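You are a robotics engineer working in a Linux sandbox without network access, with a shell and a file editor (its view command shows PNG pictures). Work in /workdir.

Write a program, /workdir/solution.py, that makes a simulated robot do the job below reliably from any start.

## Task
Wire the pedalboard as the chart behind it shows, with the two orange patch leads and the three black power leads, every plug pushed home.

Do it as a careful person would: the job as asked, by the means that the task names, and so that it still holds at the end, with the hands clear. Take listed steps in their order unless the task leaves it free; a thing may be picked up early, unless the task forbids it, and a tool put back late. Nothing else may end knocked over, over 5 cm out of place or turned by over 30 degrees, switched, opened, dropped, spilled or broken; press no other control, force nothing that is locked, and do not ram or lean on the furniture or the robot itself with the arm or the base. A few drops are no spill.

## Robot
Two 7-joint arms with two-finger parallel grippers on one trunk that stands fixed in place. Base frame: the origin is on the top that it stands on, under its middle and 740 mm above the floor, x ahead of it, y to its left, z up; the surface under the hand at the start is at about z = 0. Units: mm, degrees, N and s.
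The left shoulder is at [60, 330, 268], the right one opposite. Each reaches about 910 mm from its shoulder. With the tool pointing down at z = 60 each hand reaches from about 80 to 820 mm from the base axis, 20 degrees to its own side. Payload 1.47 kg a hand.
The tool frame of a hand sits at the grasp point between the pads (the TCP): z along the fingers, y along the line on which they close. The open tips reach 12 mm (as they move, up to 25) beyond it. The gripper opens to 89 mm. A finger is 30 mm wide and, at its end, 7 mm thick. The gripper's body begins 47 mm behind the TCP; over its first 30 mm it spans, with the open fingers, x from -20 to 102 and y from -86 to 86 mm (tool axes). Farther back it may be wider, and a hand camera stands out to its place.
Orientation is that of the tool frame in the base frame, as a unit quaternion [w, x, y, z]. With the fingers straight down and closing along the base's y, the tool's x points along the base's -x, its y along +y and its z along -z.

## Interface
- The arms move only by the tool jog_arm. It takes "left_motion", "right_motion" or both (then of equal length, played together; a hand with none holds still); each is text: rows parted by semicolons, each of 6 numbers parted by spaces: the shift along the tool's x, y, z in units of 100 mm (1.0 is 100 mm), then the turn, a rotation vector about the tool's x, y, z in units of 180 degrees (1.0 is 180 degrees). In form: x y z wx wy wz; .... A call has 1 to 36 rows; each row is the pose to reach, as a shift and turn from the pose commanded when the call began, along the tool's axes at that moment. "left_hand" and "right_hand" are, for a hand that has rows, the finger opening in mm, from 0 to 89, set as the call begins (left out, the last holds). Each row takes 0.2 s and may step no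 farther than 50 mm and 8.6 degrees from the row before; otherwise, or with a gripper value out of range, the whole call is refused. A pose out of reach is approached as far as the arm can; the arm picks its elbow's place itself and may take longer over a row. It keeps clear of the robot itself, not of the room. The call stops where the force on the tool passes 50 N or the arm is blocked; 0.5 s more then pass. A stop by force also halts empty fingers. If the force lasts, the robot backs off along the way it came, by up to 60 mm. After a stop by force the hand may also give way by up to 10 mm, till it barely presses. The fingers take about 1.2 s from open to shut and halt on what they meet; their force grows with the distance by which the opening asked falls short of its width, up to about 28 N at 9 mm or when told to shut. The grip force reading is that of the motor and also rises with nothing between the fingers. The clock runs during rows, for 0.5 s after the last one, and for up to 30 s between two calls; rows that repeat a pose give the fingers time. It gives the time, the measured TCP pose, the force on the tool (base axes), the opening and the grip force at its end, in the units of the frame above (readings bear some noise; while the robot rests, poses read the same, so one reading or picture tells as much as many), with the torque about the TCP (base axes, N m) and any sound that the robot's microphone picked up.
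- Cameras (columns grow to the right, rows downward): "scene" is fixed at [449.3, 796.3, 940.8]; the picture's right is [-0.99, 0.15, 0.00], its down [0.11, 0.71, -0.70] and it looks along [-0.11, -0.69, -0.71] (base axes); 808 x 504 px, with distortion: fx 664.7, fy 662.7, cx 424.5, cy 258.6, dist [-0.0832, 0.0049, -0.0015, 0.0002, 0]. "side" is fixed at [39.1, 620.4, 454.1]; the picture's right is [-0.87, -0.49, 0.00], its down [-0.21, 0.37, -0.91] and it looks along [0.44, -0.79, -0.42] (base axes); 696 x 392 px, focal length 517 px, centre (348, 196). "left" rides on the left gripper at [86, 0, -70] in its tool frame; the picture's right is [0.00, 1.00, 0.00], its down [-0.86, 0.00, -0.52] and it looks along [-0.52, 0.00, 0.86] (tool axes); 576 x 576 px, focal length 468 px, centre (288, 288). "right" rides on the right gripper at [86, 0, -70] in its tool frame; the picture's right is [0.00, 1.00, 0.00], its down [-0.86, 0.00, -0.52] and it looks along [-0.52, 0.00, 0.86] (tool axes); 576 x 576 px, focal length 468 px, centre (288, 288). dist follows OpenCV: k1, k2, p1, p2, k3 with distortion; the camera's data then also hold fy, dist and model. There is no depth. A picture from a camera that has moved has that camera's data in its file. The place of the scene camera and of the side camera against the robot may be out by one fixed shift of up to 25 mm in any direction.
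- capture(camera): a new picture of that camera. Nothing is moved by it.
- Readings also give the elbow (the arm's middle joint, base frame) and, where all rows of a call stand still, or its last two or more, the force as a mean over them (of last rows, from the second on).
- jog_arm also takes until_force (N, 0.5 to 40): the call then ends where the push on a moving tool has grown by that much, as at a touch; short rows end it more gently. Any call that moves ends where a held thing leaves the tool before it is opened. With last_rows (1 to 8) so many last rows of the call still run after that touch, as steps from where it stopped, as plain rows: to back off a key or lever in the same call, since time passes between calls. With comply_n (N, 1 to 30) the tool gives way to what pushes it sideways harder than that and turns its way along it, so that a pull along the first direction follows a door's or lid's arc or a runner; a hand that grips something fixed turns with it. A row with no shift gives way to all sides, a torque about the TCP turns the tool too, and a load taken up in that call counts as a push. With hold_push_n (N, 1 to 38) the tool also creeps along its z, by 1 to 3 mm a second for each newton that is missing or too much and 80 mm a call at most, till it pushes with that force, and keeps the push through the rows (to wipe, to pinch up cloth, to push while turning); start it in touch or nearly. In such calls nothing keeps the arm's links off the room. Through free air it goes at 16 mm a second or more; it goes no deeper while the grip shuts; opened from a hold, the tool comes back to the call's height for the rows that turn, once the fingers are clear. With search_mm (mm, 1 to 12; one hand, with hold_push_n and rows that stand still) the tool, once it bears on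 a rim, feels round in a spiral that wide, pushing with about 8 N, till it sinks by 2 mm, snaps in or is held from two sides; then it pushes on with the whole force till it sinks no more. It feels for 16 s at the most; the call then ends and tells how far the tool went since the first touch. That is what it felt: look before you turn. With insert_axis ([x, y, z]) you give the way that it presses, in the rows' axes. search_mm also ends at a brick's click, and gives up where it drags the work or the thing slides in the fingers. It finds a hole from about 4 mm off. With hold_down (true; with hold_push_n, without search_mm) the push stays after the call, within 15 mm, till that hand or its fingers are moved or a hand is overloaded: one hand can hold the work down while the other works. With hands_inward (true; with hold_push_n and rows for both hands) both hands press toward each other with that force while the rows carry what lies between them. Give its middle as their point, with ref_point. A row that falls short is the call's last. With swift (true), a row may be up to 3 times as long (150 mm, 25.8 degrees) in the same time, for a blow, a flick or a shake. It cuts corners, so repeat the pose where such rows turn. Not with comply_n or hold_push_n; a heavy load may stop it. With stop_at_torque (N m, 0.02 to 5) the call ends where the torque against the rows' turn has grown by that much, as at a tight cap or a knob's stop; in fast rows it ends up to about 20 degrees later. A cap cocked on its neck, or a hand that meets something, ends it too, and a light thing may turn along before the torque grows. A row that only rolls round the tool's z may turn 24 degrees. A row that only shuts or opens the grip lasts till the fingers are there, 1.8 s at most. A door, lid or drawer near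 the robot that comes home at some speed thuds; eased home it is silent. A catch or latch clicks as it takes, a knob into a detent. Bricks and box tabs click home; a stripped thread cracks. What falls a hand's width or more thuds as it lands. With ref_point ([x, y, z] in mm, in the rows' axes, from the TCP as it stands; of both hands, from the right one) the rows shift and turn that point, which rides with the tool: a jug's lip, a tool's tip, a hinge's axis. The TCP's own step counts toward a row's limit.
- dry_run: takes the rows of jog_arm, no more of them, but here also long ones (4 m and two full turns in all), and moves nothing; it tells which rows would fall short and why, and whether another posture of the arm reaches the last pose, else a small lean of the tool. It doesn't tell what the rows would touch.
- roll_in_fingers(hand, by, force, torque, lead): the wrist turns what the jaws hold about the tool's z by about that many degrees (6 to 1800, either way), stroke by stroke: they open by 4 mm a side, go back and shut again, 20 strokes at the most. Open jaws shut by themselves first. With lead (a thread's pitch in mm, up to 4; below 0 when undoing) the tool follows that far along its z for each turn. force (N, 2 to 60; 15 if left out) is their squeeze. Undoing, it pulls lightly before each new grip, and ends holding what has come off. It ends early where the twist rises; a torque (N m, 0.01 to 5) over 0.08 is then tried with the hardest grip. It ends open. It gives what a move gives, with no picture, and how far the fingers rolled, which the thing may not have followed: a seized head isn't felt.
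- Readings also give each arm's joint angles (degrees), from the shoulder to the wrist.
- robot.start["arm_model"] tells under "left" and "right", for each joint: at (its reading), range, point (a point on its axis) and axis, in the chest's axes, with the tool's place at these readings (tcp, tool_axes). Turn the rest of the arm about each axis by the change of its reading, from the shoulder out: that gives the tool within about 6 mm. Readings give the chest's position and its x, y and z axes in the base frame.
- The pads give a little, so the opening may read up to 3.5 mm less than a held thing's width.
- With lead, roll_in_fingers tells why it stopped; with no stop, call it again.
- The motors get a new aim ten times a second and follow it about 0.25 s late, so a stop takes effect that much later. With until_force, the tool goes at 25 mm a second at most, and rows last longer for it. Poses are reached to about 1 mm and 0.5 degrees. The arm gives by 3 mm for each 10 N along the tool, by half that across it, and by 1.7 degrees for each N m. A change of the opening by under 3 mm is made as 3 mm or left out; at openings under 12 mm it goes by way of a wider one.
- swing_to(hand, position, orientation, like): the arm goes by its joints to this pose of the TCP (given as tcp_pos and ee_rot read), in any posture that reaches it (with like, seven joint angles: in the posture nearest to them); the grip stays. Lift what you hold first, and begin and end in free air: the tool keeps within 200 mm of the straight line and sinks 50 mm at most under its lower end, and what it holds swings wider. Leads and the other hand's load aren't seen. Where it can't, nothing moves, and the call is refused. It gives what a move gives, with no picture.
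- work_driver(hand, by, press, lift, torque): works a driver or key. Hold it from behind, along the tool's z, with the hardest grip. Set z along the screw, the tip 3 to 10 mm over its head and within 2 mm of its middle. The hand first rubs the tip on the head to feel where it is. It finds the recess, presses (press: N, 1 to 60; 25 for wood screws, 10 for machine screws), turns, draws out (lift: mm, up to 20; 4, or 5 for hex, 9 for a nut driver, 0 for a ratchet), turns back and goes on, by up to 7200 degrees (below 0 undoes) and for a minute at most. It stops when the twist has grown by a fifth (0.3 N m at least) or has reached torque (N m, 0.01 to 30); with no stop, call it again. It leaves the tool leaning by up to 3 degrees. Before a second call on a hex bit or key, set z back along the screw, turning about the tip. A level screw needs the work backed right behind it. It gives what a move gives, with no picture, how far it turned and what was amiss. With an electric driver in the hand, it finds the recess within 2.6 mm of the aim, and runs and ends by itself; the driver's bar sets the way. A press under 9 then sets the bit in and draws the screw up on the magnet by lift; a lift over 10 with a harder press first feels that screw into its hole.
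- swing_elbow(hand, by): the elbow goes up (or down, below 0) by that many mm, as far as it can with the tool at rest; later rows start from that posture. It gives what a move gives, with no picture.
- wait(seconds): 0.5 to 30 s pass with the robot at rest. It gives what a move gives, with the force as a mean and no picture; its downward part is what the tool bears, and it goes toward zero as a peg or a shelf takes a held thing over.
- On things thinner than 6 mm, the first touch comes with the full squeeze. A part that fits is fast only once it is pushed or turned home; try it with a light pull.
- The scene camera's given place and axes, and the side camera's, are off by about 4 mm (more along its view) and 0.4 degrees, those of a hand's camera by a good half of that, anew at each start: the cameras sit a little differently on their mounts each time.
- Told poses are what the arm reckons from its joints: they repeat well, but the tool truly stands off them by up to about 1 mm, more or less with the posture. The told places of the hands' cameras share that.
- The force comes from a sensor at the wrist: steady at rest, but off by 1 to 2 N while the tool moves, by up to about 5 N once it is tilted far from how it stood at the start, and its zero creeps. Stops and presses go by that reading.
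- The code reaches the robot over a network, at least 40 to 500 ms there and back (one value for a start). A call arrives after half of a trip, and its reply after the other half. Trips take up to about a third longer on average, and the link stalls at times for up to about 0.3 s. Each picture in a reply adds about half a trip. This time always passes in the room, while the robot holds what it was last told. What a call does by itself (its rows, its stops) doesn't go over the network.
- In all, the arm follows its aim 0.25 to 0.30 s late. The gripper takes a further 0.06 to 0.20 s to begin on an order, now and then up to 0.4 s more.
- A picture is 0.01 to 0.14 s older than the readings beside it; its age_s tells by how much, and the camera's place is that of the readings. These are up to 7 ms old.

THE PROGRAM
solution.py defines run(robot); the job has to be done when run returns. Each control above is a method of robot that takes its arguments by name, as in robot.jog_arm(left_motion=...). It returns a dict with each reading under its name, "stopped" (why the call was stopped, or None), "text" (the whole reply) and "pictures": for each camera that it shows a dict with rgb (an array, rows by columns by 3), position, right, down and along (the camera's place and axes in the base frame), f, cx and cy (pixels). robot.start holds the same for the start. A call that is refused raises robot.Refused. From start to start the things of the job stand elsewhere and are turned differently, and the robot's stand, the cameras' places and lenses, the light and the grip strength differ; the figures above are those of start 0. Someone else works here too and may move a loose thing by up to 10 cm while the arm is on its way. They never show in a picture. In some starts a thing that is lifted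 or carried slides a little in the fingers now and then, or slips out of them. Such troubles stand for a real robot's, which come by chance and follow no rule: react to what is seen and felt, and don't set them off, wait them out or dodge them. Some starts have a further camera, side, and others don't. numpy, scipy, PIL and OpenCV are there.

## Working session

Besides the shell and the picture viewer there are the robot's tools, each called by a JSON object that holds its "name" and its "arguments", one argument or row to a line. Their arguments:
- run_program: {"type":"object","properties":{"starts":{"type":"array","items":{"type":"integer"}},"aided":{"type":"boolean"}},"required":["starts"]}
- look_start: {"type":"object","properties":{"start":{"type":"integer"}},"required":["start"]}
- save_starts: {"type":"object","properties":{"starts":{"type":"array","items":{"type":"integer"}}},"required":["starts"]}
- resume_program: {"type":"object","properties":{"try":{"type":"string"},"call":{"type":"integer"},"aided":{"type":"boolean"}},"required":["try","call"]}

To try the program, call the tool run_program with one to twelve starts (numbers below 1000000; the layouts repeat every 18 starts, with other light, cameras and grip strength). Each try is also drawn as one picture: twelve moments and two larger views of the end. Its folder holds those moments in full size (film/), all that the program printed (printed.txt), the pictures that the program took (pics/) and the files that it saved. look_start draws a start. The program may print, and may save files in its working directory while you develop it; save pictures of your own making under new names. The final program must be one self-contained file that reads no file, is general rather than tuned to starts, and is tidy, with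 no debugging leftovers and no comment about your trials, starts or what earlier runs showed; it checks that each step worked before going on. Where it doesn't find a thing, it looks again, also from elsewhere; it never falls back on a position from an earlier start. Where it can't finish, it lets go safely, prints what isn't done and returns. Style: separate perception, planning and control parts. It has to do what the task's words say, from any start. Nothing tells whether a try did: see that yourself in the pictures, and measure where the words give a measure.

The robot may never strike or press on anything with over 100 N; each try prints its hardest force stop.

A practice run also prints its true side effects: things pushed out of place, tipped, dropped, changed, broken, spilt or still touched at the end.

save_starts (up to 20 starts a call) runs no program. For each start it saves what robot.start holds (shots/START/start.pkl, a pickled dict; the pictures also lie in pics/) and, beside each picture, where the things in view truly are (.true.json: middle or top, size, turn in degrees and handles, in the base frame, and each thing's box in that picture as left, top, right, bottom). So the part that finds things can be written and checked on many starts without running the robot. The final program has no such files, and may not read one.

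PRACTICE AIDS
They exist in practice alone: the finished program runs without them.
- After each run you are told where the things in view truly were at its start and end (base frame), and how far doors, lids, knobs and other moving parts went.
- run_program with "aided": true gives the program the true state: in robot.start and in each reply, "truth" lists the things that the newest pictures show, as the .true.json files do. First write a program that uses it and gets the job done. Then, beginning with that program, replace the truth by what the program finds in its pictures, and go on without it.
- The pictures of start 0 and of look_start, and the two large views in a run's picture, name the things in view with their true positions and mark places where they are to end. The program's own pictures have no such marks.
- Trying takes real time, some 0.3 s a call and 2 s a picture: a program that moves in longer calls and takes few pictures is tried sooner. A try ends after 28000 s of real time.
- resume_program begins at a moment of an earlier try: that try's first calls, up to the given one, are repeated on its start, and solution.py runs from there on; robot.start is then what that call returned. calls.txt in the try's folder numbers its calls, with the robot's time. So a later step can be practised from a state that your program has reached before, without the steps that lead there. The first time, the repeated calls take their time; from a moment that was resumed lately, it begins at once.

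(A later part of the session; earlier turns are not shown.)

{"name": "run_program", "arguments": {
  "starts": [19,20,28,29,32,33],
  "aided": true
}}

```text
start 19: the program ran to its end; ended at 837 s after 511 calls; force stops 0; side effects: none; picture: runs/025_start19/film.png
truly, at the start (base frame, mm): orange patch lead middle [378.0, -301.0, 4.0]; orange patch plug middle [282.0, -270.0, 7.0], turned -100.0 degrees; orange patch plug middle [278.0, -306.0, 7.0], turned -98.0 degrees; orange patch lead middle [417.0, -338.0, 4.0]; orange patch plug middle [322.0, -362.0, 7.0], turned -61.0 degrees; orange patch plug middle [333.0, -398.0, 7.0], turned -65.0 degrees; black power lead middle [329.0, 155.0, 3.0]; black power plug middle [226.0, 121.0, 6.0], turned -53.0 degrees; black power plug middle [248.0, 93.0, 6.0], turned -53.0 degrees; black power lead middle [413.0, 228.0, 3.0]; black power plug middle [307.0, 219.0, 6.0], turned -76.0 degrees; black power plug middle [316.0, 184.0, 6.0], turned -76.0 degrees; black power lead middle [297.0, 301.0, 2.0]; black power plug middle [192.0, 284.0, 6.0], turned -68.0 degrees; black power plug middle [205.0, 251.0, 6.0], turned -68.0 degrees; white shipping box lid flap middle [370.0, 367.0, 2.0], turned to 0.0 degrees (shut 90.0, open 0.0)
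truly, at the end (base frame, mm): orange patch lead middle [355.0, -30.0, 118.0]; orange patch plug middle [398.0, -50.0, 72.0], turned 36.0 degrees; orange patch plug middle [398.0, -2.0, 72.0], turned -179.0 degrees; orange patch lead middle [355.0, -142.0, 126.0]; orange patch plug middle [398.0, -158.0, 72.0], turned 24.0 degrees; orange patch plug middle [398.0, -110.0, 72.0], turned -173.0 degrees; black power lead middle [389.0, -109.0, 108.0]; black power plug middle [467.0, -80.0, 88.0], turned 19.0 degrees; black power plug middle [398.0, -80.0, 78.0], turned -132.0 degrees; black power lead middle [388.0, -97.0, 127.0]; black power plug middle [398.0, -188.0, 78.0], turned 31.0 degrees; black power plug middle [467.0, -35.0, 88.0], turned -118.0 degrees; black power lead middle [388.0, -64.0, 126.0]; black power plug middle [467.0, -125.0, 89.0], turned 25.0 degrees; black power plug middle [398.0, 29.0, 79.0], turned -103.0 degrees; white shipping box lid flap middle [370.0, 367.0, 2.0], turned to 0.0 degrees (shut 90.0, open 0.0)
truly, parts that move: white shipping box lid flap turns from 90 (shut) to 0 (open) degrees: 0 at the start, 0 to 0 on the way, 0 at the end
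________________________________________________________________________________________________________________________________________________________________________________________________________________________________________________________________________________________________________________________________________________________________________________________________________________________________________________________________________________________________________________________________________________________________________________________________________________________________________________________________________________________________________________________________________________________________________________________________________________________________________________________________________________________________________________________________________________________________________________________________________________________________________________________________________________________________________________________________________________________________________________________________________________________________________________________________________________________________________________________________________________________________________________________________________________________________________________________________________________________________________________________________________________________________________________________________________________________________________________________________________________________________________________________________________________________________________________________________________________________________________________________________________________________________________________________________________________________________________________________________________________________________________________________________________________________________________________________________________________________________________________________________________________________________________________________________________________________________________________________________________________________________________________________________________________________________________________________________________________________________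___________________________________________________________________________________________________

start 20: the program ran to its end; ended at 944 s after 501 calls; force stops 1, the hardest at 81 N; side effects: none; picture: runs/025_start20/film.png
truly, at the start (base frame, mm): orange patch lead middle [339.0, -262.0, 4.0]; orange patch plug middle [237.0, -267.0, 7.0], turned -64.0 degrees; orange patch plug middle [253.0, -299.0, 7.0], turned -64.0 degrees; orange patch lead middle [507.0, -425.0, 3.0]; orange patch plug middle [426.0, -365.0, 7.0], turned -116.0 degrees; orange patch plug middle [410.0, -397.0, 7.0], turned -116.0 degrees; black power lead middle [289.0, 114.0, 3.0]; black power plug middle [183.0, 125.0, 6.0], turned -86.0 degrees; black power plug middle [185.0, 89.0, 6.0], turned -86.0 degrees; black power lead middle [285.0, 139.0, 5.0]; black power plug middle [204.0, 205.0, 6.0], turned -123.0 degrees; black power plug middle [184.0, 175.0, 6.0], turned -123.0 degrees; black power lead middle [282.0, 256.0, 3.0]; black power plug middle [180.0, 289.0, 6.0], turned -98.0 degrees; black power plug middle [175.0, 253.0, 6.0], turned -98.0 degrees; wiring chart middle [647.0, -60.0, 133.0], turned -89.0 degrees
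truly, at the end (base frame, mm): orange patch lead middle [359.0, -35.0, 134.0]; orange patch plug middle [398.0, -50.0, 72.0], turned 24.0 degrees; orange patch plug middle [398.0, -2.0, 72.0], turned 150.0 degrees; orange patch lead middle [355.0, -141.0, 134.0]; orange patch plug middle [398.0, -158.0, 72.0], turned 31.0 degrees; orange patch plug middle [398.0, -110.0, 72.0], turned -174.0 degrees; black power lead middle [390.0, -105.0, 94.0]; black power plug middle [466.0, -80.0, 88.0], turned 42.0 degrees; black power plug middle [398.0, -80.0, 78.0], turned -116.0 degrees; black power lead middle [389.0, -64.0, 135.0]; black power plug middle [398.0, 28.0, 78.0], turned 57.0 degrees; black power plug middle [467.0, -125.0, 88.0], turned -146.0 degrees; black power lead middle [391.0, -97.0, 132.0]; black power plug middle [398.0, -188.0, 78.0], turned 32.0 degrees; black power plug middle [467.0, -35.0, 88.0], turned -121.0 degrees; white shipping box lid flap middle [370.0, 367.0, 2.0], turned to 0.0 degrees (shut 90.0, open 0.0)
truly, parts that move: white shipping box lid flap turns from 90 (shut) to 0 (open) degrees: 0 at the start, 0 to 0 on the way, 0 at the end
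________________________________________________________________________________________________________________________________________________________________________________________________________________________________________________________________________________________________________________________________________________________________________________________________________________________________________________________________________________________________________________________________________________________________________________________________________________________________________________________________________________________________________________________________________________________________________________________________________________________________________________________________________________________________________________________________________________________________________________________________________________________________________________________________________________________________________________________________________________________________________________________________________________________________________________________________________________________________________________________________________________________________________________________________________________________________________________________________________________________________________________________________________________________________________________________________________________________________________________________________________________________________________________________________________________________________________________________________________________________________________________________________________________________________________________________________________________________________________________________________________________________________________________________________________________________________________________________________________________________________________________________________________________________________________________________________________________________________________________________________________________________________________________________________________________________________________________________________________________________________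___________________________________________________________________________________________________

start 28: the program ran to its end; ended at 1848 s after 1087 calls; force stops 2, the hardest at 54 N; side effects: none; picture: runs/025_start28/film.png
truly, at the start (base frame, mm): orange patch lead middle [480.0, -319.0, 3.0]; orange patch plug middle [387.0, -281.0, 7.0], turned -102.0 degrees; orange patch plug middle [379.0, -316.0, 7.0], turned -102.0 degrees; orange patch lead middle [343.0, -339.0, 3.0]; orange patch plug middle [261.0, -281.0, 7.0], turned -115.0 degrees; orange patch plug middle [246.0, -313.0, 7.0], turned -115.0 degrees; black power lead middle [275.0, 110.0, 3.0]; black power plug middle [174.0, 75.0, 6.0], turned -61.0 degrees; black power plug middle [191.0, 43.0, 6.0], turned -61.0 degrees; black power lead middle [274.0, 192.0, 3.0]; black power plug middle [168.0, 205.0, 6.0], turned -88.0 degrees; black power plug middle [169.0, 170.0, 6.0], turned -88.0 degrees; black power lead middle [469.0, 241.0, 3.0]; black power plug middle [387.0, 309.0, 6.0], turned -120.0 degrees; black power plug middle [369.0, 278.0, 6.0], turned -120.0 degrees; wiring chart middle [647.0, -131.0, 133.0], turned -90.0 degrees
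truly, at the end (base frame, mm): orange patch lead middle [425.0, 20.0, 77.0]; orange patch plug middle [376.0, 92.0, 7.0], turned 92.0 degrees; orange patch plug middle [398.0, -50.0, 90.0], turned 58.0 degrees; orange patch lead middle [354.0, -140.0, 125.0]; orange patch plug middle [398.0, -158.0, 72.0], turned 38.0 degrees; orange patch plug middle [398.0, -110.0, 72.0], turned -175.0 degrees; black power lead middle [392.0, -94.0, 128.0]; black power plug middle [398.0, -188.0, 78.0], turned 32.0 degrees; black power plug middle [467.0, -35.0, 88.0], turned -115.0 degrees; black power lead middle [401.0, -68.0, 119.0]; black power plug middle [467.0, -125.0, 89.0], turned 34.0 degrees; black power plug middle [398.0, 28.0, 78.0], turned -129.0 degrees; black power lead middle [201.0, -82.0, 19.0]; black power plug middle [233.0, -94.0, 6.0], turned 25.0 degrees; black power plug middle [241.0, -38.0, 6.0], turned -152.0 degrees; white shipping box lid flap middle [370.0, 367.0, 2.0], turned to 0.0 degrees (shut 90.0, open 0.0)
truly, parts that move: white shipping box lid flap turns from 90 (shut) to 0 (open) degrees: 0 at the start, 0 to 0 on the way, 0 at the end; white shipping box right lid wing turns from 90 (shut) to 0 (open) degrees: 0 at the start, 0 to 0 on the way, 0 at the end
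________________________________________________________________________________________________________________________________________________________________________________________________________________________________________________________________________________________________________________________________________________________________________________________________________________________________________________________________________________________________________________________________________________________________________________________________________________________________________________________________________________________________________________________________________________________________________________________________________________________________________________________________________________________________________________________________________________________________________________________________________________________________________________________________________________________________________________________________________________________________________________________________________________________________________________________________________________________________________________________________________________________________________________________________________________________________________________________________________________________________________________________________________________________________________________________________________________________________________________________________________________________________________________________________________________________________________________________________________________________________________________________________________________________________________________________________________________________________________________________________________________________________________________________________________________________________________________________________________________________________________________________________________________________________________________________________________________________________________________________________________________________________________________________________________________________________________________________________________________________________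___________________________________________________________________________________________________

start 29: the program ran to its end; ended at 1888 s after 1759 calls; force stops 0; side effects: none; picture: runs/025_start29/film.png
truly, at the start (base frame, mm): orange patch lead middle [274.0, -337.0, 3.0]; orange patch plug middle [211.0, -261.0, 7.0], turned -107.0 degrees; orange patch plug middle [200.0, -296.0, 7.0], turned -107.0 degrees; orange patch lead middle [249.0, -438.0, 3.0]; orange patch plug middle [148.0, -434.0, 7.0], turned -82.0 degrees; orange patch plug middle [153.0, -470.0, 7.0], turned -82.0 degrees; black power lead middle [274.0, -21.0, 3.0]; black power plug middle [200.0, -43.0, 6.0], turned -104.0 degrees; black power plug middle [192.0, -78.0, 6.0], turned -104.0 degrees; black power lead middle [312.0, 95.0, 3.0]; black power plug middle [210.0, 63.0, 6.0], turned -63.0 degrees; black power plug middle [227.0, 31.0, 6.0], turned -63.0 degrees; black power lead middle [301.0, 178.0, 3.0]; black power plug middle [195.0, 172.0, 6.0], turned -77.0 degrees; black power plug middle [203.0, 137.0, 6.0], turned -77.0 degrees; white shipping box lid flap middle [370.0, 267.0, 2.0], turned to 0.0 degrees (shut 90.0, open 0.0)
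truly, at the end (base frame, mm): orange patch lead middle [274.0, -337.0, 3.0]; orange patch plug middle [211.0, -261.0, 7.0], turned -107.0 degrees; orange patch plug middle [200.0, -296.0, 7.0], turned -107.0 degrees; orange patch lead middle [356.0, -236.0, 124.0]; orange patch plug middle [398.0, -258.0, 72.0], turned 25.0 degrees; orange patch plug middle [398.0, -210.0, 72.0], turned -169.0 degrees; black power lead middle [214.0, 49.0, 15.0]; black power plug middle [250.0, 63.0, 6.0], turned -44.0 degrees; black power plug middle [261.0, -3.0, 6.0], turned -16.0 degrees; black power lead middle [312.0, 94.0, 3.0]; black power plug middle [210.0, 63.0, 6.0], turned -63.0 degrees; black power plug middle [227.0, 30.0, 6.0], turned -64.0 degrees; black power lead middle [301.0, 178.0, 3.0]; black power plug middle [195.0, 172.0, 6.0], turned -77.0 degrees; black power plug middle [203.0, 137.0, 6.0], turned -77.0 degrees; white shipping box right lid wing middle [273.0, 357.0, 2.0], turned to 0.0 degrees (shut 90.0, open 0.0)
truly, parts that move: white shipping box lid flap turns from 90 (shut) to 0 (open) degrees: 0 at the start, 0 to 0 on the way, 0 at the end; white shipping box right lid wing turns from 90 (shut) to 0 (open) degrees: 0 at the start, 0 to 0 on the way, 0 at the end
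________________________________________________________________________________________________________________________________________________________________________________________________________________________________________________________________________________________________________________________________________________________________________________________________________________________________________________________________________________________________________________________________________________________________________________________________________________________________________________________________________________________________________________________________________________________________________________________________________________________________________________________________________________________________________________________________________________________________________________________________________________________________________________________________________________________________________________________________________________________________________________________________________________________________________________________________________________________________________________________________________________________________________________________________________________________________________________________________________________________________________________________________________________________________________________________________________________________________________________________________________________________________________________________________________________________________________________________________________________________________________________________________________________________________________________________________________________________________________________________________________________________________________________________________________________________________________________________________________________________________________________________________________________________________________________________________________________________________________________________________________________________________________________________________________________________________________________________________________________________________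___________________________________________________________________________________________________

start 32: the program ran to its end; ended at 2092 s after 1744 calls; force stops 0; side effects: none; picture: runs/025_start32/film.png
truly, at the start (base frame, mm): orange patch lead middle [495.0, -344.0, 3.0]; orange patch plug middle [405.0, -298.0, 7.0], turned -107.0 degrees; orange patch plug middle [394.0, -333.0, 7.0], turned -107.0 degrees; orange patch lead middle [273.0, -357.0, 3.0]; orange patch plug middle [193.0, -296.0, 7.0], turned -117.0 degrees; orange patch plug middle [176.0, -328.0, 7.0], turned -117.0 degrees; black power lead middle [250.0, 81.0, 3.0]; black power plug middle [171.0, 92.0, 6.0], turned -126.0 degrees; black power plug middle [150.0, 64.0, 6.0], turned -126.0 degrees; black power lead middle [379.0, 203.0, 3.0]; black power plug middle [273.0, 215.0, 6.0], turned -87.0 degrees; black power plug middle [275.0, 179.0, 6.0], turned -87.0 degrees; black power lead middle [279.0, 305.0, 3.0]; black power plug middle [173.0, 292.0, 6.0], turned -73.0 degrees; black power plug middle [183.0, 258.0, 6.0], turned -73.0 degrees; wiring chart middle [625.0, -117.0, 133.0], turned -91.0 degrees
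truly, at the end (base frame, mm): orange patch lead middle [495.0, -344.0, 3.0]; orange patch plug middle [405.0, -298.0, 7.0], turned -107.0 degrees; orange patch plug middle [394.0, -333.0, 7.0], turned -107.0 degrees; orange patch lead middle [358.0, -140.0, 142.0]; orange patch plug middle [398.0, -158.0, 72.0], turned 35.0 degrees; orange patch plug middle [398.0, -110.0, 72.0], turned -171.0 degrees; black power lead middle [272.0, 165.0, 3.0]; black power plug middle [266.0, 73.0, 6.0], turned -51.0 degrees; black power plug middle [344.0, 155.0, 6.0], turned -21.0 degrees; black power lead middle [379.0, 204.0, 3.0]; black power plug middle [273.0, 215.0, 6.0], turned -87.0 degrees; black power plug middle [275.0, 179.0, 6.0], turned -85.0 degrees; black power lead middle [279.0, 305.0, 3.0]; black power plug middle [173.0, 292.0, 6.0], turned -73.0 degrees; black power plug middle [183.0, 258.0, 6.0], turned -73.0 degrees; white shipping box lid flap middle [370.0, 367.0, 2.0], turned to 0.0 degrees (shut 90.0, open 0.0)
truly, parts that move: white shipping box lid flap turns from 90 (shut) to 0 (open) degrees: 0 at the start, 0 to 0 on the way, 0 at the end
__________________________________________________________________________________________________________________________________________________________________________________________________________________________________________________________________________________________________________________________________________________________________________________________________________________________________________________________________________________________________________________________________________________________________________________________________________________________________________________________________________________________________________________________________________________________________________________________________________________________________________________________________________________________________________________________________________________________________________________________________________________________________________________________________________________________________________________________________________________________________________________________________________________________________________________________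_________________________________________________________________________________________________________________________________________________________________________________________________________________________________________________________________________________________________________________________________________________________________________________________________________________________________________________________________________________________________________________________________________________________________________________________________________________________________________________________________________________________________________________________________________________________________________________________________________________________________________________________________________________________________________________________________________________________________________________________________________________________________________________________________________________________________________________________________________________________________________________________________________________________________________________________________________________________________________________________________________

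start 33: the program ran to its end; ended at 871 s after 490 calls; force stops 0; side effects: none; picture: runs/025_start33/film.png
truly, at the start (base frame, mm): orange patch lead middle [318.0, -269.0, 3.0]; orange patch plug middle [218.0, -255.0, 7.0], turned -87.0 degrees; orange patch plug middle [220.0, -291.0, 7.0], turned -87.0 degrees; orange patch lead middle [370.0, -345.0, 3.0]; orange patch plug middle [270.0, -335.0, 7.0], turned -86.0 degrees; orange patch plug middle [272.0, -371.0, 7.0], turned -86.0 degrees; black power lead middle [496.0, 135.0, 3.0]; black power plug middle [411.0, 166.0, 6.0], turned -104.0 degrees; black power plug middle [403.0, 131.0, 6.0], turned -104.0 degrees; black power lead middle [285.0, 125.0, 3.0]; black power plug middle [198.0, 181.0, 6.0], turned -121.0 degrees; black power plug middle [179.0, 151.0, 6.0], turned -121.0 degrees; black power lead middle [454.0, 258.0, 3.0]; black power plug middle [367.0, 320.0, 6.0], turned -115.0 degrees; black power plug middle [351.0, 287.0, 6.0], turned -115.0 degrees; wiring chart middle [640.0, -82.0, 133.0], turned -91.0 degrees
truly, at the end (base frame, mm): orange patch lead middle [357.0, -34.0, 138.0]; orange patch plug middle [398.0, -50.0, 72.0], turned 32.0 degrees; orange patch plug middle [398.0, -2.0, 72.0], turned -173.0 degrees; orange patch lead middle [354.0, -136.0, 132.0]; orange patch plug middle [398.0, -158.0, 72.0], turned 32.0 degrees; orange patch plug middle [398.0, -110.0, 72.0], turned -175.0 degrees; black power lead middle [473.0, -36.0, 95.0]; black power plug middle [398.0, 28.0, 78.0], turned 119.0 degrees; black power plug middle [467.0, -125.0, 88.0], turned 49.0 degrees; black power lead middle [389.0, -111.0, 103.0]; black power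 plug middle [467.0, -80.0, 88.0], turned 54.0 degrees; black power plug middle [398.0, -80.0, 78.0], turned -120.0 degrees; black power lead middle [389.0, -98.0, 132.0]; black power plug middle [398.0, -188.0, 78.0], turned 32.0 degrees; black power plug middle [467.0, -35.0, 88.0], turned -107.0 degrees; white shipping box lid flap middle [370.0, 367.0, 2.0], turned to 0.0 degrees (shut 90.0, open 0.0)
truly, parts that move: white shipping box lid flap turns from 90 (shut) to 0 (open) degrees: 0 at the start, 0 to 0 on the way, 0 at the end
_________________________________________________________________________________________________________________________________________________________________________________________________________________________________________________________________________________________________________________________________________________________________________________________________________________________________________________________________________________________________________________________________________________________________________________________________________________________________________________________________________________________________________________________________________________________________________________________________________________________________________________________________________________________________________________________________________________________________________________________________________________________________________________________________________________________________________________________________________________________________________________________________________________________________________________________________________________________________________________________________________________________________________________________________________________________________________________________________________________________________________________________________________________________________________________________________________________________________________________________________________________________________________________________________________________________________________________________________________________________________________________________________________________________________________________________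__________________________________________________________________________________________________________________________________________________________________________________________________________________________________________________________________________________________________________________________________________________________________________________________________________________________________________________________________________________________________________________________________________________________________________________________________________________________________________________________________________
```

```bash
cd /workdir; wc -l src/*.py main.py; cut -c1-220 runs/025_start29/printed.txt | grep -v '^_' | head -150
```

```text
   105 src/a_base.py
    59 src/b_facts.py
   171 src/bb_see.py
   325 src/bb_see2.py
   410 src/c_plan.py
   132 src/cc_poses.py
   153 src/d_control.py
   472 src/e_job.py
  1827 main.py
  3654 total
39 s: the board is at [ 398.8 -179.9   64.1], the wall at y = -586
44 s:   lying 192,-295:0.40 203,-260:0.33 145,-472:0.59 140,-437:0.59
52 s:   close [ 137.1 -437.     7. ] moved 2.5 score 0.71 way (42, False)
57 s: the right hand has taken up the orange patch lead
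66 s:   [hung] right in-hand error [ 1.4 -0.7 -1.3] tilt 34 vs 33 opening 13.7
110 s:   hanging off [  1.3 -16.   -6.5] tilt 5 score 0.68
117 s:   shut True score 0.69 tilt 5 opening 13.7
117 s:   examine left True slide -0.1 tilt 2.3
117 s: the left hand has a plug upright
144 s:   hanging off [-0.9 20.4  1. ] tilt 32 score 0.60
153 s:   shut True score 0.60 tilt 33 opening 13.9
153 s:   examine right True slide -3.4 tilt -0.6
153 s: the right hand has a plug upright
156 s:   examine left True slide 0.2 tilt 1.7
156 s:   examine right True slide -3.1 tilt -0.0
161 s:   examine right True slide -2.9 tilt 0.2
168 s:   [over] right in-hand error [ 0.2  1.2 -0.2] tilt 1 vs 0 opening 13.9
177 s:   push (30,) True F [0.6 0.  0. ] miss [ 0.7 -0.1 -1.3] 
178 s: TUNER OUT is plugged
189 s:   examine left True slide -0.1 tilt 1.9
194 s:   [over] left in-hand error [-0.2 -0.9 -0.4] tilt 0 vs 0 opening 13.7
203 s:   push (30,) True F [ 0.6 -2.6  2.4] miss [ 0.1 -1.2 -2.3] 
204 s: FUZZ IN is plugged
215 s:   [done] [('o', [-43.0, -56.0, 60.0])]
224 s:   lying 182,168:0.53 190,133:0.52 198,56:0.54 187,-40:0.61 178,-75:0.61 214,24:0.55
231 s:   close [176.6 -75.5   6. ] moved 1.9 score 0.48 way (0, False)
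236 s: the left hand has taken up the black power lead
247 s:   [hung] left in-hand error [1.7 1.  0.1] tilt 75 vs 75 opening 11.3
266 s:   hanging off [34.   8.7 20.7] tilt 28 score 0.71
272 s:   twirl wanted -75 did 90
288 s:   hanging off [-9.6 31.7 20.3] tilt 28 score 0.68
297 s:   shut True score 0.71 tilt 28 opening 11.5
297 s:   examine right True slide 0.8 tilt 1.5
297 s: the right hand has a plug upright
328 s:   hanging off [ 38.8 -33.8  10.4] tilt 27 score 0.64
334 s:   twirl wanted 75 did 75
349 s:   hanging off [39.6 20.4  8.5] tilt 28 score 0.60
358 s:   shut True score 0.63 tilt 28 opening 11.5
358 s:   examine left True slide 0.6 tilt 1.1
358 s: the left hand has a plug upright
358 s: no straight move to [[250.0, -81.0, 392.0], [250.0, 81.0, 392.0]] keeps clear
358 s: no straight move to [[250.0, -81.0, 392.0], [250.0, 81.0, 392.0]] keeps clear
358 s: no straight move to [[250.0, -81.0, 392.0], [250.0, 81.0, 392.0]] keeps clear
358 s: no straight move to [[250.0, -81.0, 392.0], [250.0, 81.0, 392.0]] keeps clear
358 s: no straight move to [[250.0, -81.0, 392.0], [250.0, 81.0, 392.0]] keeps clear
358 s: no straight move to [[250.0, -81.0, 392.0], [250.0, 81.0, 392.0]] keeps clear
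358 s: no straight move to [[250.0, -81.0, 392.0], [250.0, 81.0, 392.0]] keeps clear
358 s: no straight move to [[250.0, -81.0, 392.0], [250.0, 81.0, 392.0]] keeps clear
361 s:     let_go/wire: None heard thud
436 s:     REFUSED jog_arm was refused: -1.9000000000000004 is not a number from 0 to 89 None  -> 0 at 0
436 s: jog_arm was refused: -1.9000000000000004 is not a number from 0 to 89
463 s: a cord holds the right hand back
491 s: a cord holds the right hand back
515 s:     REFUSED jog_arm was refused: -7.7 is not a number from 0 to 89 None  -> 0 at 0
515 s: jog_arm was refused: -7.7 is not a number from 0 to 89
543 s: a cord holds the right hand back
567 s:     REFUSED jog_arm was refused: -1.6999999999999993 is not a number from 0 to 89 None  -> 0 at 0
567 s: jog_arm was refused: -1.6999999999999993 is not a number from 0 to 89
595 s: a cord holds the right hand back
623 s: a cord holds the right hand back
647 s:     REFUSED jog_arm was refused: -7.2 is not a number from 0 to 89 None  -> 0 at 0
647 s: jog_arm was refused: -7.2 is not a number from 0 to 89
676 s: a cord holds the right hand back
700 s:     REFUSED jog_arm was refused: -1.1999999999999993 is not a number from 0 to 89 None  -> 0 at 0
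700 s: jog_arm was refused: -1.1999999999999993 is not a number from 0 to 89
728 s: a cord holds the right hand back
756 s: a cord holds the right hand back
780 s:     REFUSED jog_arm was refused: -8.4 is not a number from 0 to 89 None  -> 0 at 0
780 s: jog_arm was refused: -8.4 is not a number from 0 to 89
809 s: a cord holds the right hand back
833 s:     REFUSED jog_arm was refused: -2.4000000000000004 is not a number from 0 to 89 None  -> 0 at 0
833 s: jog_arm was refused: -2.4000000000000004 is not a number from 0 to 89
862 s: a cord holds the right hand back
891 s: a cord holds the right hand back
914 s:     REFUSED jog_arm was refused: -8.9 is not a number from 0 to 89 None  -> 0 at 0
914 s: jog_arm was refused: -8.9 is not a number from 0 to 89
943 s: a cord holds the right hand back
967 s:     REFUSED jog_arm was refused: -3.0999999999999996 is not a number from 0 to 89 None  -> 0 at 0
967 s: jog_arm was refused: -3.0999999999999996 is not a number from 0 to 89
995 s: a cord holds the right hand back
1023 s: a cord holds the right hand back
1048 s:     REFUSED jog_arm was refused: -8.4 is not a number from 0 to 89 None  -> 0 at 0
1048 s: jog_arm was refused: -8.4 is not a number from 0 to 89
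1076 s: a cord holds the right hand back
1100 s:     REFUSED jog_arm was refused: -2.4000000000000004 is not a number from 0 to 89 None  -> 0 at 0
1100 s: jog_arm was refused: -2.4000000000000004 is not a number from 0 to 89
1128 s: a cord holds the right hand back
1157 s: a cord holds the right hand back
1181 s:     REFUSED jog_arm was refused: -8.9 is not a number from 0 to 89 None  -> 0 at 0
1181 s: jog_arm was refused: -8.9 is not a number from 0 to 89
1209 s: a cord holds the right hand back
1232 s:     REFUSED jog_arm was refused: -4.1 is not a number from 0 to 89 None  -> 0 at 0
1232 s: jog_arm was refused: -4.1 is not a number from 0 to 89
1259 s: a cord holds the right hand back
1286 s: a cord holds the right hand back
1308 s:     REFUSED jog_arm was refused: -9.6 is not a number from 0 to 89 None  -> 0 at 0
1308 s: jog_arm was refused: -9.6 is not a number from 0 to 89
1336 s: a cord holds the right hand back
1358 s:     REFUSED jog_arm was refused: -2.9000000000000004 is not a number from 0 to 89 None  -> 0 at 0
1358 s: jog_arm was refused: -2.9000000000000004 is not a number from 0 to 89
1386 s: a cord holds the right hand back
1412 s: a cord holds the right hand back
1435 s:     REFUSED jog_arm was refused: -10.1 is not a number from 0 to 89 None  -> 0 at 0
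1435 s: jog_arm was refused: -10.1 is not a number from 0 to 89
1462 s: a cord holds the right hand back
1484 s:     REFUSED jog_arm was refused: -3.5999999999999996 is not a number from 0 to 89 None  -> 0 at 0
1484 s: jog_arm was refused: -3.5999999999999996 is not a number from 0 to 89
1512 s: a cord holds the right hand back
1538 s: a cord holds the right hand back
1561 s:     REFUSED jog_arm was refused: -9.6 is not a number from 0 to 89 None  -> 0 at 0
1561 s: jog_arm was refused: -9.6 is not a number from 0 to 89
1588 s: a cord holds the right hand back
1611 s:     REFUSED jog_arm was refused: -2.9000000000000004 is not a number from 0 to 89 None  -> 0 at 0
1611 s: jog_arm was refused: -2.9000000000000004 is not a number from 0 to 89
1638 s: a cord holds the right hand back
1664 s: a cord holds the right hand back
1687 s:     REFUSED jog_arm was refused: -9.6 is not a number from 0 to 89 None  -> 0 at 0
1687 s: jog_arm was refused: -9.6 is not a number from 0 to 89
1714 s: a cord holds the right hand back
1736 s:     REFUSED jog_arm was refused: -3.0999999999999996 is not a number from 0 to 89 None  -> 0 at 0
1736 s: jog_arm was refused: -3.0999999999999996 is not a number from 0 to 89
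1763 s: a cord holds the right hand back
1790 s: a cord holds the right hand back
1812 s:     REFUSED jog_arm was refused: -7.9 is not a number from 0 to 89 None  -> 0 at 0
1812 s: jog_arm was refused: -7.9 is not a number from 0 to 89
1839 s: a cord holds the right hand back
1862 s:     REFUSED jog_arm was refused: -2.4000000000000004 is not a number from 0 to 89 None  -> 0 at 0
1862 s: jog_arm was refused: -2.4000000000000004 is not a number from 0 to 89
Traceback (most recent call last):
  File "/workdir/main.py", line 1814, in run
    self.park(side)
    ~~~~~~~~~^^^^^^
  File "/workdir/main.py", line 1382, in park
    self.draw_away(side)
    ~~~~~~~~~~~~~~^^^^^^
  File "/workdir/main.py", line 1710, in draw_away
    raise Trouble(f"a cord holds the {side} hand back")
main.Trouble: a cord holds the right hand back
standing 2
```

```bash
cd /workdir; cat src/e_job.py
```

```text
# ======================================================================================
# The job
# ======================================================================================

MOST_TROUBLES = 8


class Job:
    def __init__(self, robot):
        self.rig = Rig(robot)
        self.room = self.rig.room
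        self.holds = {}
        self.missed = []
        self.caught = set()

    def say(self, text):
        print(f"{self.rig.readings['clock']:.0f} s: {text}")

    def look(self, side):
        return self.rig.look(side)

    # ---- Finding the board

    def park(self, side):
        if side in self.caught:
            self.draw_away(side)
        poses = rest_poses(side)
        if all(self.rig.pose(side).gap(pose)[0] > 10 for pose in poses):
            self.rig.travel(side, [[pose] for pose in poses], wrist=1)

    def look_from(self, side, poses):
        """A view from the best of the poses, as a list that is empty if the hand can't get there."""
        try:
            self.rig.travel(side, [[pose] for pose in poses])
        except NoWay:
            return []
        return [self.look(side)]

    def locate_board(self):
        views = [View.of(self.rig.robot.start["pictures"][side], side) for side in SIDES]
        self.room.board = find_board(views)
        for side in ("right", "left"):
            self.park(side)
            if self.room.board is None:
                views.append(self.look(side))
                self.room.board = find_board(views[-1:]) or find_board(views)
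        for x, y in ((320, -120), (320, 80), (220, -200), (380, -260)):
            if self.room.board is None:
                views += self.look_from("left", [viewpoint((x, y, 0), azimuth, 5, 470) for azimuth in (-90, -50, -130)])
                self.room.board = find_board(views[-1:]) or find_board(views)
        if self.room.board is None:
            raise Trouble("the pedalboard is not to be seen")
        return views

    def survey(self):
        """Finds the board and the wall, and how the cameras sit on the hands."""
        views = self.locate_board()
        middle = self.room.board.out((25, 0, 0))
        stands = [(0, 22, 230), (35, 8, 270), (-28, -5, 280), (60, 0, 300), (10, -12, 300), (0, 5, 340)]
        for side in ("left", "right"):
            found = []
            for turned, lean, distance in stands:
                if len(found) < 3:
                    azimuth = FACING[side] * (1 + turned / 90)
                    found += self.look_from(side, [viewpoint(middle, azimuth, lean, distance)])
            views += found
            self.park(side)
        self.room.board, self.rig.mounts, used = calibrate(views, self.room.board)
        if min(used.values()) < 2:
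            raise Trouble("the jacks don't show in enough pictures")
        wall_y = find_wall([view.corrected(self.rig.mounts[view.side]) for view in views], self.room.board)
        if wall_y is not None:
            self.room.wall_y = min(wall_y, self.room.wall_y + 15)
        self.say(f"the board is at {np.round(self.room.board.p, 1)}, the wall at y = {self.room.wall_y:.0f}")

    # ---- Picking a lead up

    def search_stands(self, kind):
        """(hand, place on the table) to look at, the likeliest first."""
        x, y, _ = self.room.board.p
        right = [("right", (x - 130, y - 285)), ("right", (x + 20, y - 285))]
        left = [("left", (x - 170, y + 300)), ("left", (x - 20, y + 300))]
        front = [("right", (x - 210, y - 110)), ("left", (x - 210, y + 90))]
        far = [("left", (x - 120, y + 520))]
        return right + front + left + far if kind is PATCH else left + front + far + right

    def pick(self, kind):
        for side, (x, y) in self.search_stands(kind):
            self.rig.grip(side, 89)
            target = np.array([max(x, 190), y, 0])
            poses = [viewpoint(target, azimuth, -12, 340, 17) for azimuth in (180, FACING[side], 0, -FACING[side])]
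            for view in self.look_from(side, poses):
                plugs = lying_plugs(view, kind, self.room)
                if self.pick_among(plugs, side) or self.pick_among([place for plug in plugs for place in cord_places(view, plug)], side):
                    return
            self.park(side)
        self.missed.clear()
        raise Trouble(f"no {kind.name} lead is to be seen where a hand can take it")

    def pick_among(self, plugs, looker):
        """Tries the best grasp of the plugs that a hand can get to. False if there is none."""
        rig = self.rig
        plugs = [plug for plug in plugs if sum(np.linalg.norm(plug.front - place) < 10 for place in self.missed) < 2]
        for side in (looker, OTHER[looker]):
            for plug, options in rank_grasps(rig.planner, plugs, side, rig.posture(side)):
                _, ways, descents = zip(*options)
                with contextlib.suppress(NoWay):
                    self.park(OTHER[side])
                    rig.grip(side, TABLE_OPENING)
                    self.pick_plug(side, plug, ways[rig.travel(side, descents, fine=True)])
                    return True
        return False

    def pick_plug(self, side, plug, way):
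        """Takes a plug, or a place on its cord, from a pose above it."""
        rig, kind = self.rig, plug.kind
        self.missed.append(plug.front)
        rig.glide([{side: [table_grasp(plug, *way).shifted(70 * UP)]}])
        view = self.look(side)
        if plug.down_cord:
            plug, width = refine_cord_place(view, plug), 2.5
        else:
            plug, width = refine_plug([view], plug, (3, 3, 0), (0.08, 0.08, 0), (2.5, 1.6, 1.0)), 2 * kind.radius - 0.6
        if plug.score < LYING_SCORE:
            raise Trouble(f"the lead is no longer at {np.round(plug.rear)}")
        grasp = table_grasp(plug, *way)
        rig.glide([{side: [grasp.shifted(45 * UP), grasp.shifted(14 * UP)]}])
        rig.jog({side: grasp}, until_force=5)
        if rig.pose(side).p[2] - grasp.p[2] > 4 or abs(rig.grip(side, 0) - width) > 1.8:
            rig.grip(side, TABLE_OPENING)
            rig.jog({side: grasp.shifted(70 * UP)})
            raise Trouble(f"the fingers did not get hold of the lead at {np.round(plug.rear)}")
        self.holds[side] = Hold(plug.seen_from(rig.pose(side)), upright=False)
        self.say(f"the {side} hand has taken up the {kind.name} lead")
        rig.jog({side: grasp.shifted(70 * UP)})

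    # ---- Getting both plugs upright

    def check_holds(self):
        for side, hold in list(self.holds.items()):
            if self.rig.opening(side) < 1.2:
                del self.holds[side]
                raise Trouble(f"the plug has slipped out of the {side} hand")
            if hold.upright and self.rig.opening(side) < 9:
                hold.upright = False
                raise Trouble(f"the plug has slid off its body in the {side} hand")

    def examine(self, side):
        """Looks how a hand's upright plug sits now. Returns whether it still counts as upright."""
        hold = self.holds[side]
        hold.plug = held_plug(self.look(side), self.rig.pose(side), hold.plug)
        hold.upright = hold.sits_well()
        return hold.upright

    def hang(self, side):
        """Lifts a lead till its other plug hangs free, and brings that to the hand-over place."""
        rig, hold = self.rig, self.holds[side]
        pose = rig.pose(side)
        if np.linalg.norm(hold.hang_place(pose) - HAND_OVER) < 30 and rig.posture(side)[6] > -120:
            return
        rise = 150 - hold.hang_place(pose)[2]
        if rise > 10:
            across = (HAND_OVER - pose.p) * (1, 1, 0)
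            rig.glide([{side: [Pose(pose.p + (rise - less) * UP + share * across + (ahead, 0, 0), pose.R)]}
                       for less in (0, 50, 100, 180) for share, ahead in ((0, 0), (0, 80), (0.3, 0), (0.3, 80), (0.6, 0), (0.6, 80))], step=15)
            self.check_holds()
        floor = min(rig.pose(side).p[2], HAND_OVER[2] + hold.plug.kind.cord - hold.plug.down_cord - 80) - 30
        ahead = max(rig.pose(side).p[0] + 20, self.room.board.p[0], 350)
        goals = [[hold.dangling(side, HAND_OVER, lean, turned)]
                 for turned in (0, 25, -25) for lean in ((10, 18) if hold.upright else (15, 30))]
        try:
            rig.travel(side, goals, keep=lambda p, R: (p[:, 2] > floor) & (p[:, 0] < ahead) & (R[:, 2, 2] < -0.4))
        except NoWay:
            rig.travel(side, goals, keep=lambda p, R: p[:, 2] > floor - 80)
        self.check_holds()

    def still_view(self, side):
        """A view once the hanging plug has stopped swinging."""
        for seconds in (8, 6, 8, 10, 15, 20):
            self.rig.wait(seconds)
            self.check_holds()
            views = [self.look(side), self.look(side)]
            if not moved(*views):
                break
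        return views[1]

    def find_hanging(self, side):
        rig, holder = self.rig, OTHER[side]
        kind, near = self.holds[holder].plug.kind, self.holds[holder].hang_place(rig.pose(holder))
        views = []
        self.room.hanging = (near - 60 * UP, near + 280 * UP)
        try:
            for stands, reach in ((((30, 115), (-26, 115), (0, 100)), 45), (((45, 190), (-12, 190), (15, 170)), 90)):
                for turned, back in stands:
                    azimuths = [FACING[side] * (1 + (turned + more) / 90) for more in (0, 10, -10)]
                    rig.travel(side, [[Pose.placing(GRASP_POINT, near - back * heading(azimuth) + (back - 55) * UP, leaning(azimuth, lean))]
                                      for lean in (25, 10) for azimuth in azimuths], wrist=1)
                    views.append(self.still_view(side) if len(views) % 3 == 0 else self.look(side))
                plug = hanging_plug(views[-3:], kind, near, reach)
                if plug.score > HANGING_SCORE:
                    return plug, views[-3:]
        finally:
            self.room.hanging = None
        raise Trouble("the hanging plug is not to be seen")

    def twirl(self, side, angles):
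        """Turns a hanging lead about the vertical by the first of the angles that its hand can follow."""
        pose = self.rig.pose(side)
        pivot = self.holds[side].hang_place(pose)
        with contextlib.suppress(NoWay):
            self.rig.glide([{side: [pose.turned(pivot, UP, share * angle) for share in (0.5, 1)]} for angle in angles])

    def take_hanging(self, side):
        """Takes the hanging plug upright, from a side on which its cord is not in the way."""
        rig, holder, facing = self.rig, OTHER[side], FACING[side]
        rig.grip(side, 60)
        plug, views = self.find_hanging(side)
        if hindrance(plug.axis, facing):
            costs = {angle: hindrance(1.5 * plug.axis, facing - angle) + abs(angle) / 2000 for angle in range(-120, 121, 15)}
            self.twirl(holder, sorted(costs, key=costs.get))
            plug, views = self.find_hanging(side)
        turns = sorted((0, 15, -15, 30, -30, 50, -50), key=lambda turned: hindrance(plug.axis, facing + turned) + abs(turned) / 1000)
        grasps = [upright_grasp(plug, facing + turned) for turned in turns]
        grasp, way_in = grasps[rig.glide([{side: [grasp.shifted(-55 * way_in), grasp]} for grasp, way_in in grasps], step=14)]
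        rig.settle(side, grasp)
        view = self.look(side)
        again = refine_plug(views + [view, view], plug, (1, 1, 1), (0.03, 0.03, 0.03), (1.5, 1.0))
        unmoved = np.linalg.norm(again.front - plug.front) < 4 and again.score > 0.87 * plug.score
        if not (unmoved and self.shut_on(side, again) and self.examine(side)):
            rig.grip(side, 60)
            self.holds.pop(side, None)
            rig.jog({side: grasp.shifted(-70 * way_in)})
            self.twirl(holder, (40, -40))
            raise Trouble("the fingers missed the hanging plug")
        self.say(f"the {side} hand has a plug upright")

    def shut_on(self, side, plug):
        """Shuts the fingers on a plug that stands or hangs between them. Returns whether they hold it."""
        if abs(self.rig.grip(side, 0) - 2 * plug.kind.radius) > 2.5:
            return False
        held = plug.seen_from(self.rig.pose(side))
        self.holds[side] = Hold(Plug(held.kind, held.front * (1, 0, 1), unit(held.axis * (1, 0, 1))), upright=True)
        return True

    def side_by_side(self, height, apart=140):
        """Poses with both plugs level with each other, so far above the hand-over place."""
        return {side: hold.carrying(side, HAND_OVER + height * UP - apart / 2 * heading(FACING[side]), GRASP_LEAN)
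                for side, hold in self.holds.items()}

    def come_level(self):
        self.rig.glide([{side: [pose] for side, pose in self.side_by_side(height, apart).items()}
                        for height, apart in ((120, 140), (150, 160), (60, 140))])
        self.check_holds()

    def let_hang(self, side):
        """Lowers this hand's plug till it all but hangs from the other hand, and lets it go."""
        rig, holder, hold = self.rig, OTHER[side], self.holds[side]
        self.come_level()
        back = -heading(FACING[side])
        rig.glide([{holder: [self.holds[holder].dangling(holder, HAND_OVER, 10)],
                    side: [hold.carrying(side, HAND_OVER + 25 * back + (slack + hold.plug.down_cord) * UP, lean)]}
                   for slack in (25, 60) for lean in ((GRASP_LEAN,) if hold.upright else (55, 45, 35))])
        self.check_holds()
        rig.grip(side, 60)
        del self.holds[side]
        pose = rig.pose(side)
        rig.glide([{side: [pose.shifted(far * back + up * UP)]} for far, up in ((70, 40), (55, 70), (40, 40))])

    # ---- Plugging in

    def jack_place(self, jack):
        return self.room.board.out(JACKS[jack])

    def carry_to_board(self, link):
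        """Brings the first plug over the board, with the second waiting beside it and higher up."""
        rig, first, second = self.rig, link.first, OTHER[link.first]
        self.come_level()
        if not all([self.examine(side) for side in SIDES]):
            raise Trouble("a plug has shifted in the fingers")
        place = self.jack_place(link.jack(first))
        over = place + self.room.board.R @ slide_starts(link.jack(first), self.room.standing)[0] / 2
        waiting = [place + far * heading(FACING[first] * (1 + turned / 90)) + 0.33 * link.kind.cord * UP
                   for far, turned in ((125, 20), (125, 45), (140, 20), (140, 45), (140, 70))]
        rig.glide([{side: [self.holds[side].standing(side, point * (1, 1, 0) + 240 * UP), self.holds[side].standing(side, point)]
                    for side, point in ((first, over + 125 * UP), (second, point))} for point in waiting])
        self.check_holds()

    def slide_up(self, side, place, offset, thorough):
        """Brings the held plug's point down beside a jack and along the top to just over it."""
        rig, hold = self.rig, self.holds[side]
        start = hold.standing(side, place + offset + (2 if thorough else 4) * UP)
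        height = max(rig.pose(side).p[2] - start.p[2], 90)
        rig.glide([{side: [start.shifted(up * UP), start.shifted(22 * UP)]} for up in (max(height, 120), height, 50)], step=20)
        self.check_holds()
        if rig.jog({side: start}, until_force=6):
            rig.jog({side: rig.pose(side).shifted(3 * UP)})
        if offset.any():
            low = rig.pose(side).p[2] - start.p[2]
            for shift in ([-offset - 9 * unit(offset)] if thorough else []) + [-offset]:
                rig.jog({side: start.shifted(shift + max(low, 0) * UP)}, until_force=6)

    def push_home(self, side, place):
        """Lowers the held plug into the jack under it and pushes. Returns whether it snapped home."""
        rig, hold = self.rig, self.holds[side]
        rig.jog({side: hold.standing(side, place - 7 * UP)}, step=2, until_force=5)
        snapped = rig.heard("snap")
        for force, search in ((30, 5), (38, 8)):
            if place[2] - hold.plug.carried_by(rig.pose(side)).point[2] > 4.5:
                snapped |= rig.push(side, hold.plug.axis, force)
            else:
                rig.jog({side: rig.pose(side).shifted(3 * UP)})
                rig.jog({side: hold.standing(side, place + 2 * UP)}, until_force=5)
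                snapped |= rig.push(side, hold.plug.axis, force, search)
            if snapped:
                break
        if snapped and np.linalg.norm((hold.plug.carried_by(rig.pose(side)).front - place)[:2]) < 14:
            return True
        rig.jog({side: rig.pose(side).shifted((hold.plug.kind.pin + 35) * UP)}, step=8)
        rig.popped &= not snapped
        return False

    def plug_in(self, side, jack):
        """Plugs the held plug in, lets it go and draws the hand away."""
        rig, hold, place = self.rig, self.holds[side], self.jack_place(jack)
        for attempt, offset in enumerate(slide_starts(jack, self.room.standing)):
            if self.examine(side) or attempt == 0:
                self.slide_up(side, place, self.room.board.R @ offset, thorough=attempt > 0)
                if self.push_home(side, place):
                    rig.grip(side, 2 * hold.plug.kind.radius + 7)
                    del self.holds[side]
                    self.room.standing[jack] = hold.plug.kind
                    self.say(f"{jack} is plugged")
                    return self.draw_away(side)
        hold.upright = False
        raise Trouble(f"the plug did not snap into {jack}")

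    def draw_away(self, side):
        """Draws an open hand up from the board. Where a cord holds it back, it slackens that and tries another way."""
        rig, back = self.rig, -heading(FACING[side])
        start, opening = rig.pose(side), rig.opening(side)
        self.caught.add(side)
        for far, wider in ((30, 0), (-15, 0), (50, 0), (0, 18), (-25, 18), (50, 18), (10, -12)):
            above = start.shifted(far * back + 48 * UP)
            rig.grip(side, opening + wider)
            if not rig.jog({side: above}, until_force=6):
                try:
                    rig.glide([{side: [above.shifted(share * far * back + up * UP)]}
                               for up in (150, 110, 70) for share in (2, 1, 0)], until_force=6)
                    self.caught.remove(side)
                    return
                except Trouble:
                    rig.jog({side: above}, until_force=6)
            rig.jog({side: start.shifted(12 * back + 22 * UP)}, until_force=6)
        raise Trouble(f"a cord holds the {side} hand back")

    def pull_out(self, side, jack):
        """Takes a standing plug upright and pulls it out of its jack."""
        rig, kind = self.rig, self.room.standing[jack]
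        plug = Plug(kind, self.jack_place(jack), -UP)
        grasp, way_in = upright_grasp(plug, FACING[side])
        grasp = grasp.shifted(-3 * UP)
        if side in self.caught:
            self.draw_away(side)
        rig.grip(side, 2 * kind.radius + 7)
        del self.room.standing[jack]
        try:
            before = grasp.shifted(45 * UP - 30 * way_in)
            rig.travel(side, [[before.shifted(110 * UP - far * way_in), before, grasp] for far in (40, 10)], fine=True, wrist=1)
            rig.glide([{side: [before]}])
            rig.jog({side: grasp}, until_force=8)
            if rig.pose(side).gap(grasp)[0] > 3 or not self.shut_on(side, plug):
                rig.grip(side, 2 * kind.radius + 7)
                self.draw_away(side)
                raise Trouble(f"the fingers did not get hold of the plug in {jack}")
        except Trouble:
            self.room.standing[jack] = kind
            raise
        rig.jog({side: grasp.shifted((kind.pin + 45) * UP)}, step=4)
        rig.popped = False
        self.check_holds()

    # ---- The whole

    def next_step(self, link):
        """Does what brings a link nearer to done, going by what the hands hold and what is plugged."""
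        self.check_holds()
        plugged = [side for side in SIDES if link.jack(side) in self.room.standing]
        awry = [side for side, hold in self.holds.items() if not hold.upright]
        if plugged:
            side = OTHER[plugged[0]]
            if side in self.holds and not awry:
                self.plug_in(side, link.jack(side))
            else:
                self.pull_out(plugged[0], link.jack(plugged[0]))
        elif not self.holds:
            for side in SIDES:
                self.park(side)
            self.pick(link.kind)
        elif len(self.holds) == 1:
            side, = self.holds
            self.hang(side)
            self.take_hanging(OTHER[side])
        elif awry:
            self.let_hang(awry[0])
        else:
            self.carry_to_board(link)
            self.plug_in(link.first, link.jack(link.first))

    def is_done(self, link):
        return link.left in self.room.standing and link.right in self.room.standing

    def inspect(self):
        """Looks at the board from all round, and strikes off the plugs whose jacks are seen to be empty."""
        self.rig.popped = False
        for side in SIDES:
            self.park(side)
            self.rig.grip(side, 89)
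        middle = self.room.board.out((25, 0, 0))
        for side in SIDES:
            for turned, lean in ((0, 0), (50, 10), (-30, 0)):
                azimuth = FACING[side] * (1 + turned / 90)
                for view in self.look_from(side, [viewpoint(middle, azimuth, lean, far) for far in (290, 340)]):
                    for jack in empty_jacks(view, self.room.board, self.room.standing):
                        self.say(f"{jack} is empty")
                        del self.room.standing[jack]
            self.park(side)

    def wire(self, link):
        """Works on a link till it is done or has gone wrong too often."""
        troubles = 0
        while not self.is_done(link) and troubles < MOST_TROUBLES:
            try:
                self.next_step(link)
            except Trouble as trouble:
                self.say(trouble)
                troubles += 1
        self.let_go()

    def let_go(self):
        """Sets down what the hands still hold, as low as they can get, and opens them."""
        for side, hold in list(self.holds.items()):
            pose = self.rig.pose(side)
            with contextlib.suppress(Trouble):
                self.rig.glide([{side: [Pose(pose.p * (1, 1, 0) + height * UP, pose.R)]} for height in range(70, 400, 40)], until_force=6)
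            self.rig.grip(side, 2 * hold.plug.kind.radius + 10)
            del self.holds[side]
            with contextlib.suppress(Trouble):
                self.draw_away(side)
                self.park(side)

    def run(self):
        self.survey()
        for link in 2 * CHART:
            self.wire(link)
            if self.rig.popped:
                self.inspect()
        for side in SIDES:
            self.park(side)


def run(robot):
    job = Job(robot)
    try:
        job.run()
    except Trouble as trouble:
        job.say(trouble)
        with contextlib.suppress(Trouble):
            job.let_go()
    for link in CHART:
        if not job.is_done(link):
            print(f"not done: the {link.kind.name} lead from {link.right} to {link.left}")
```

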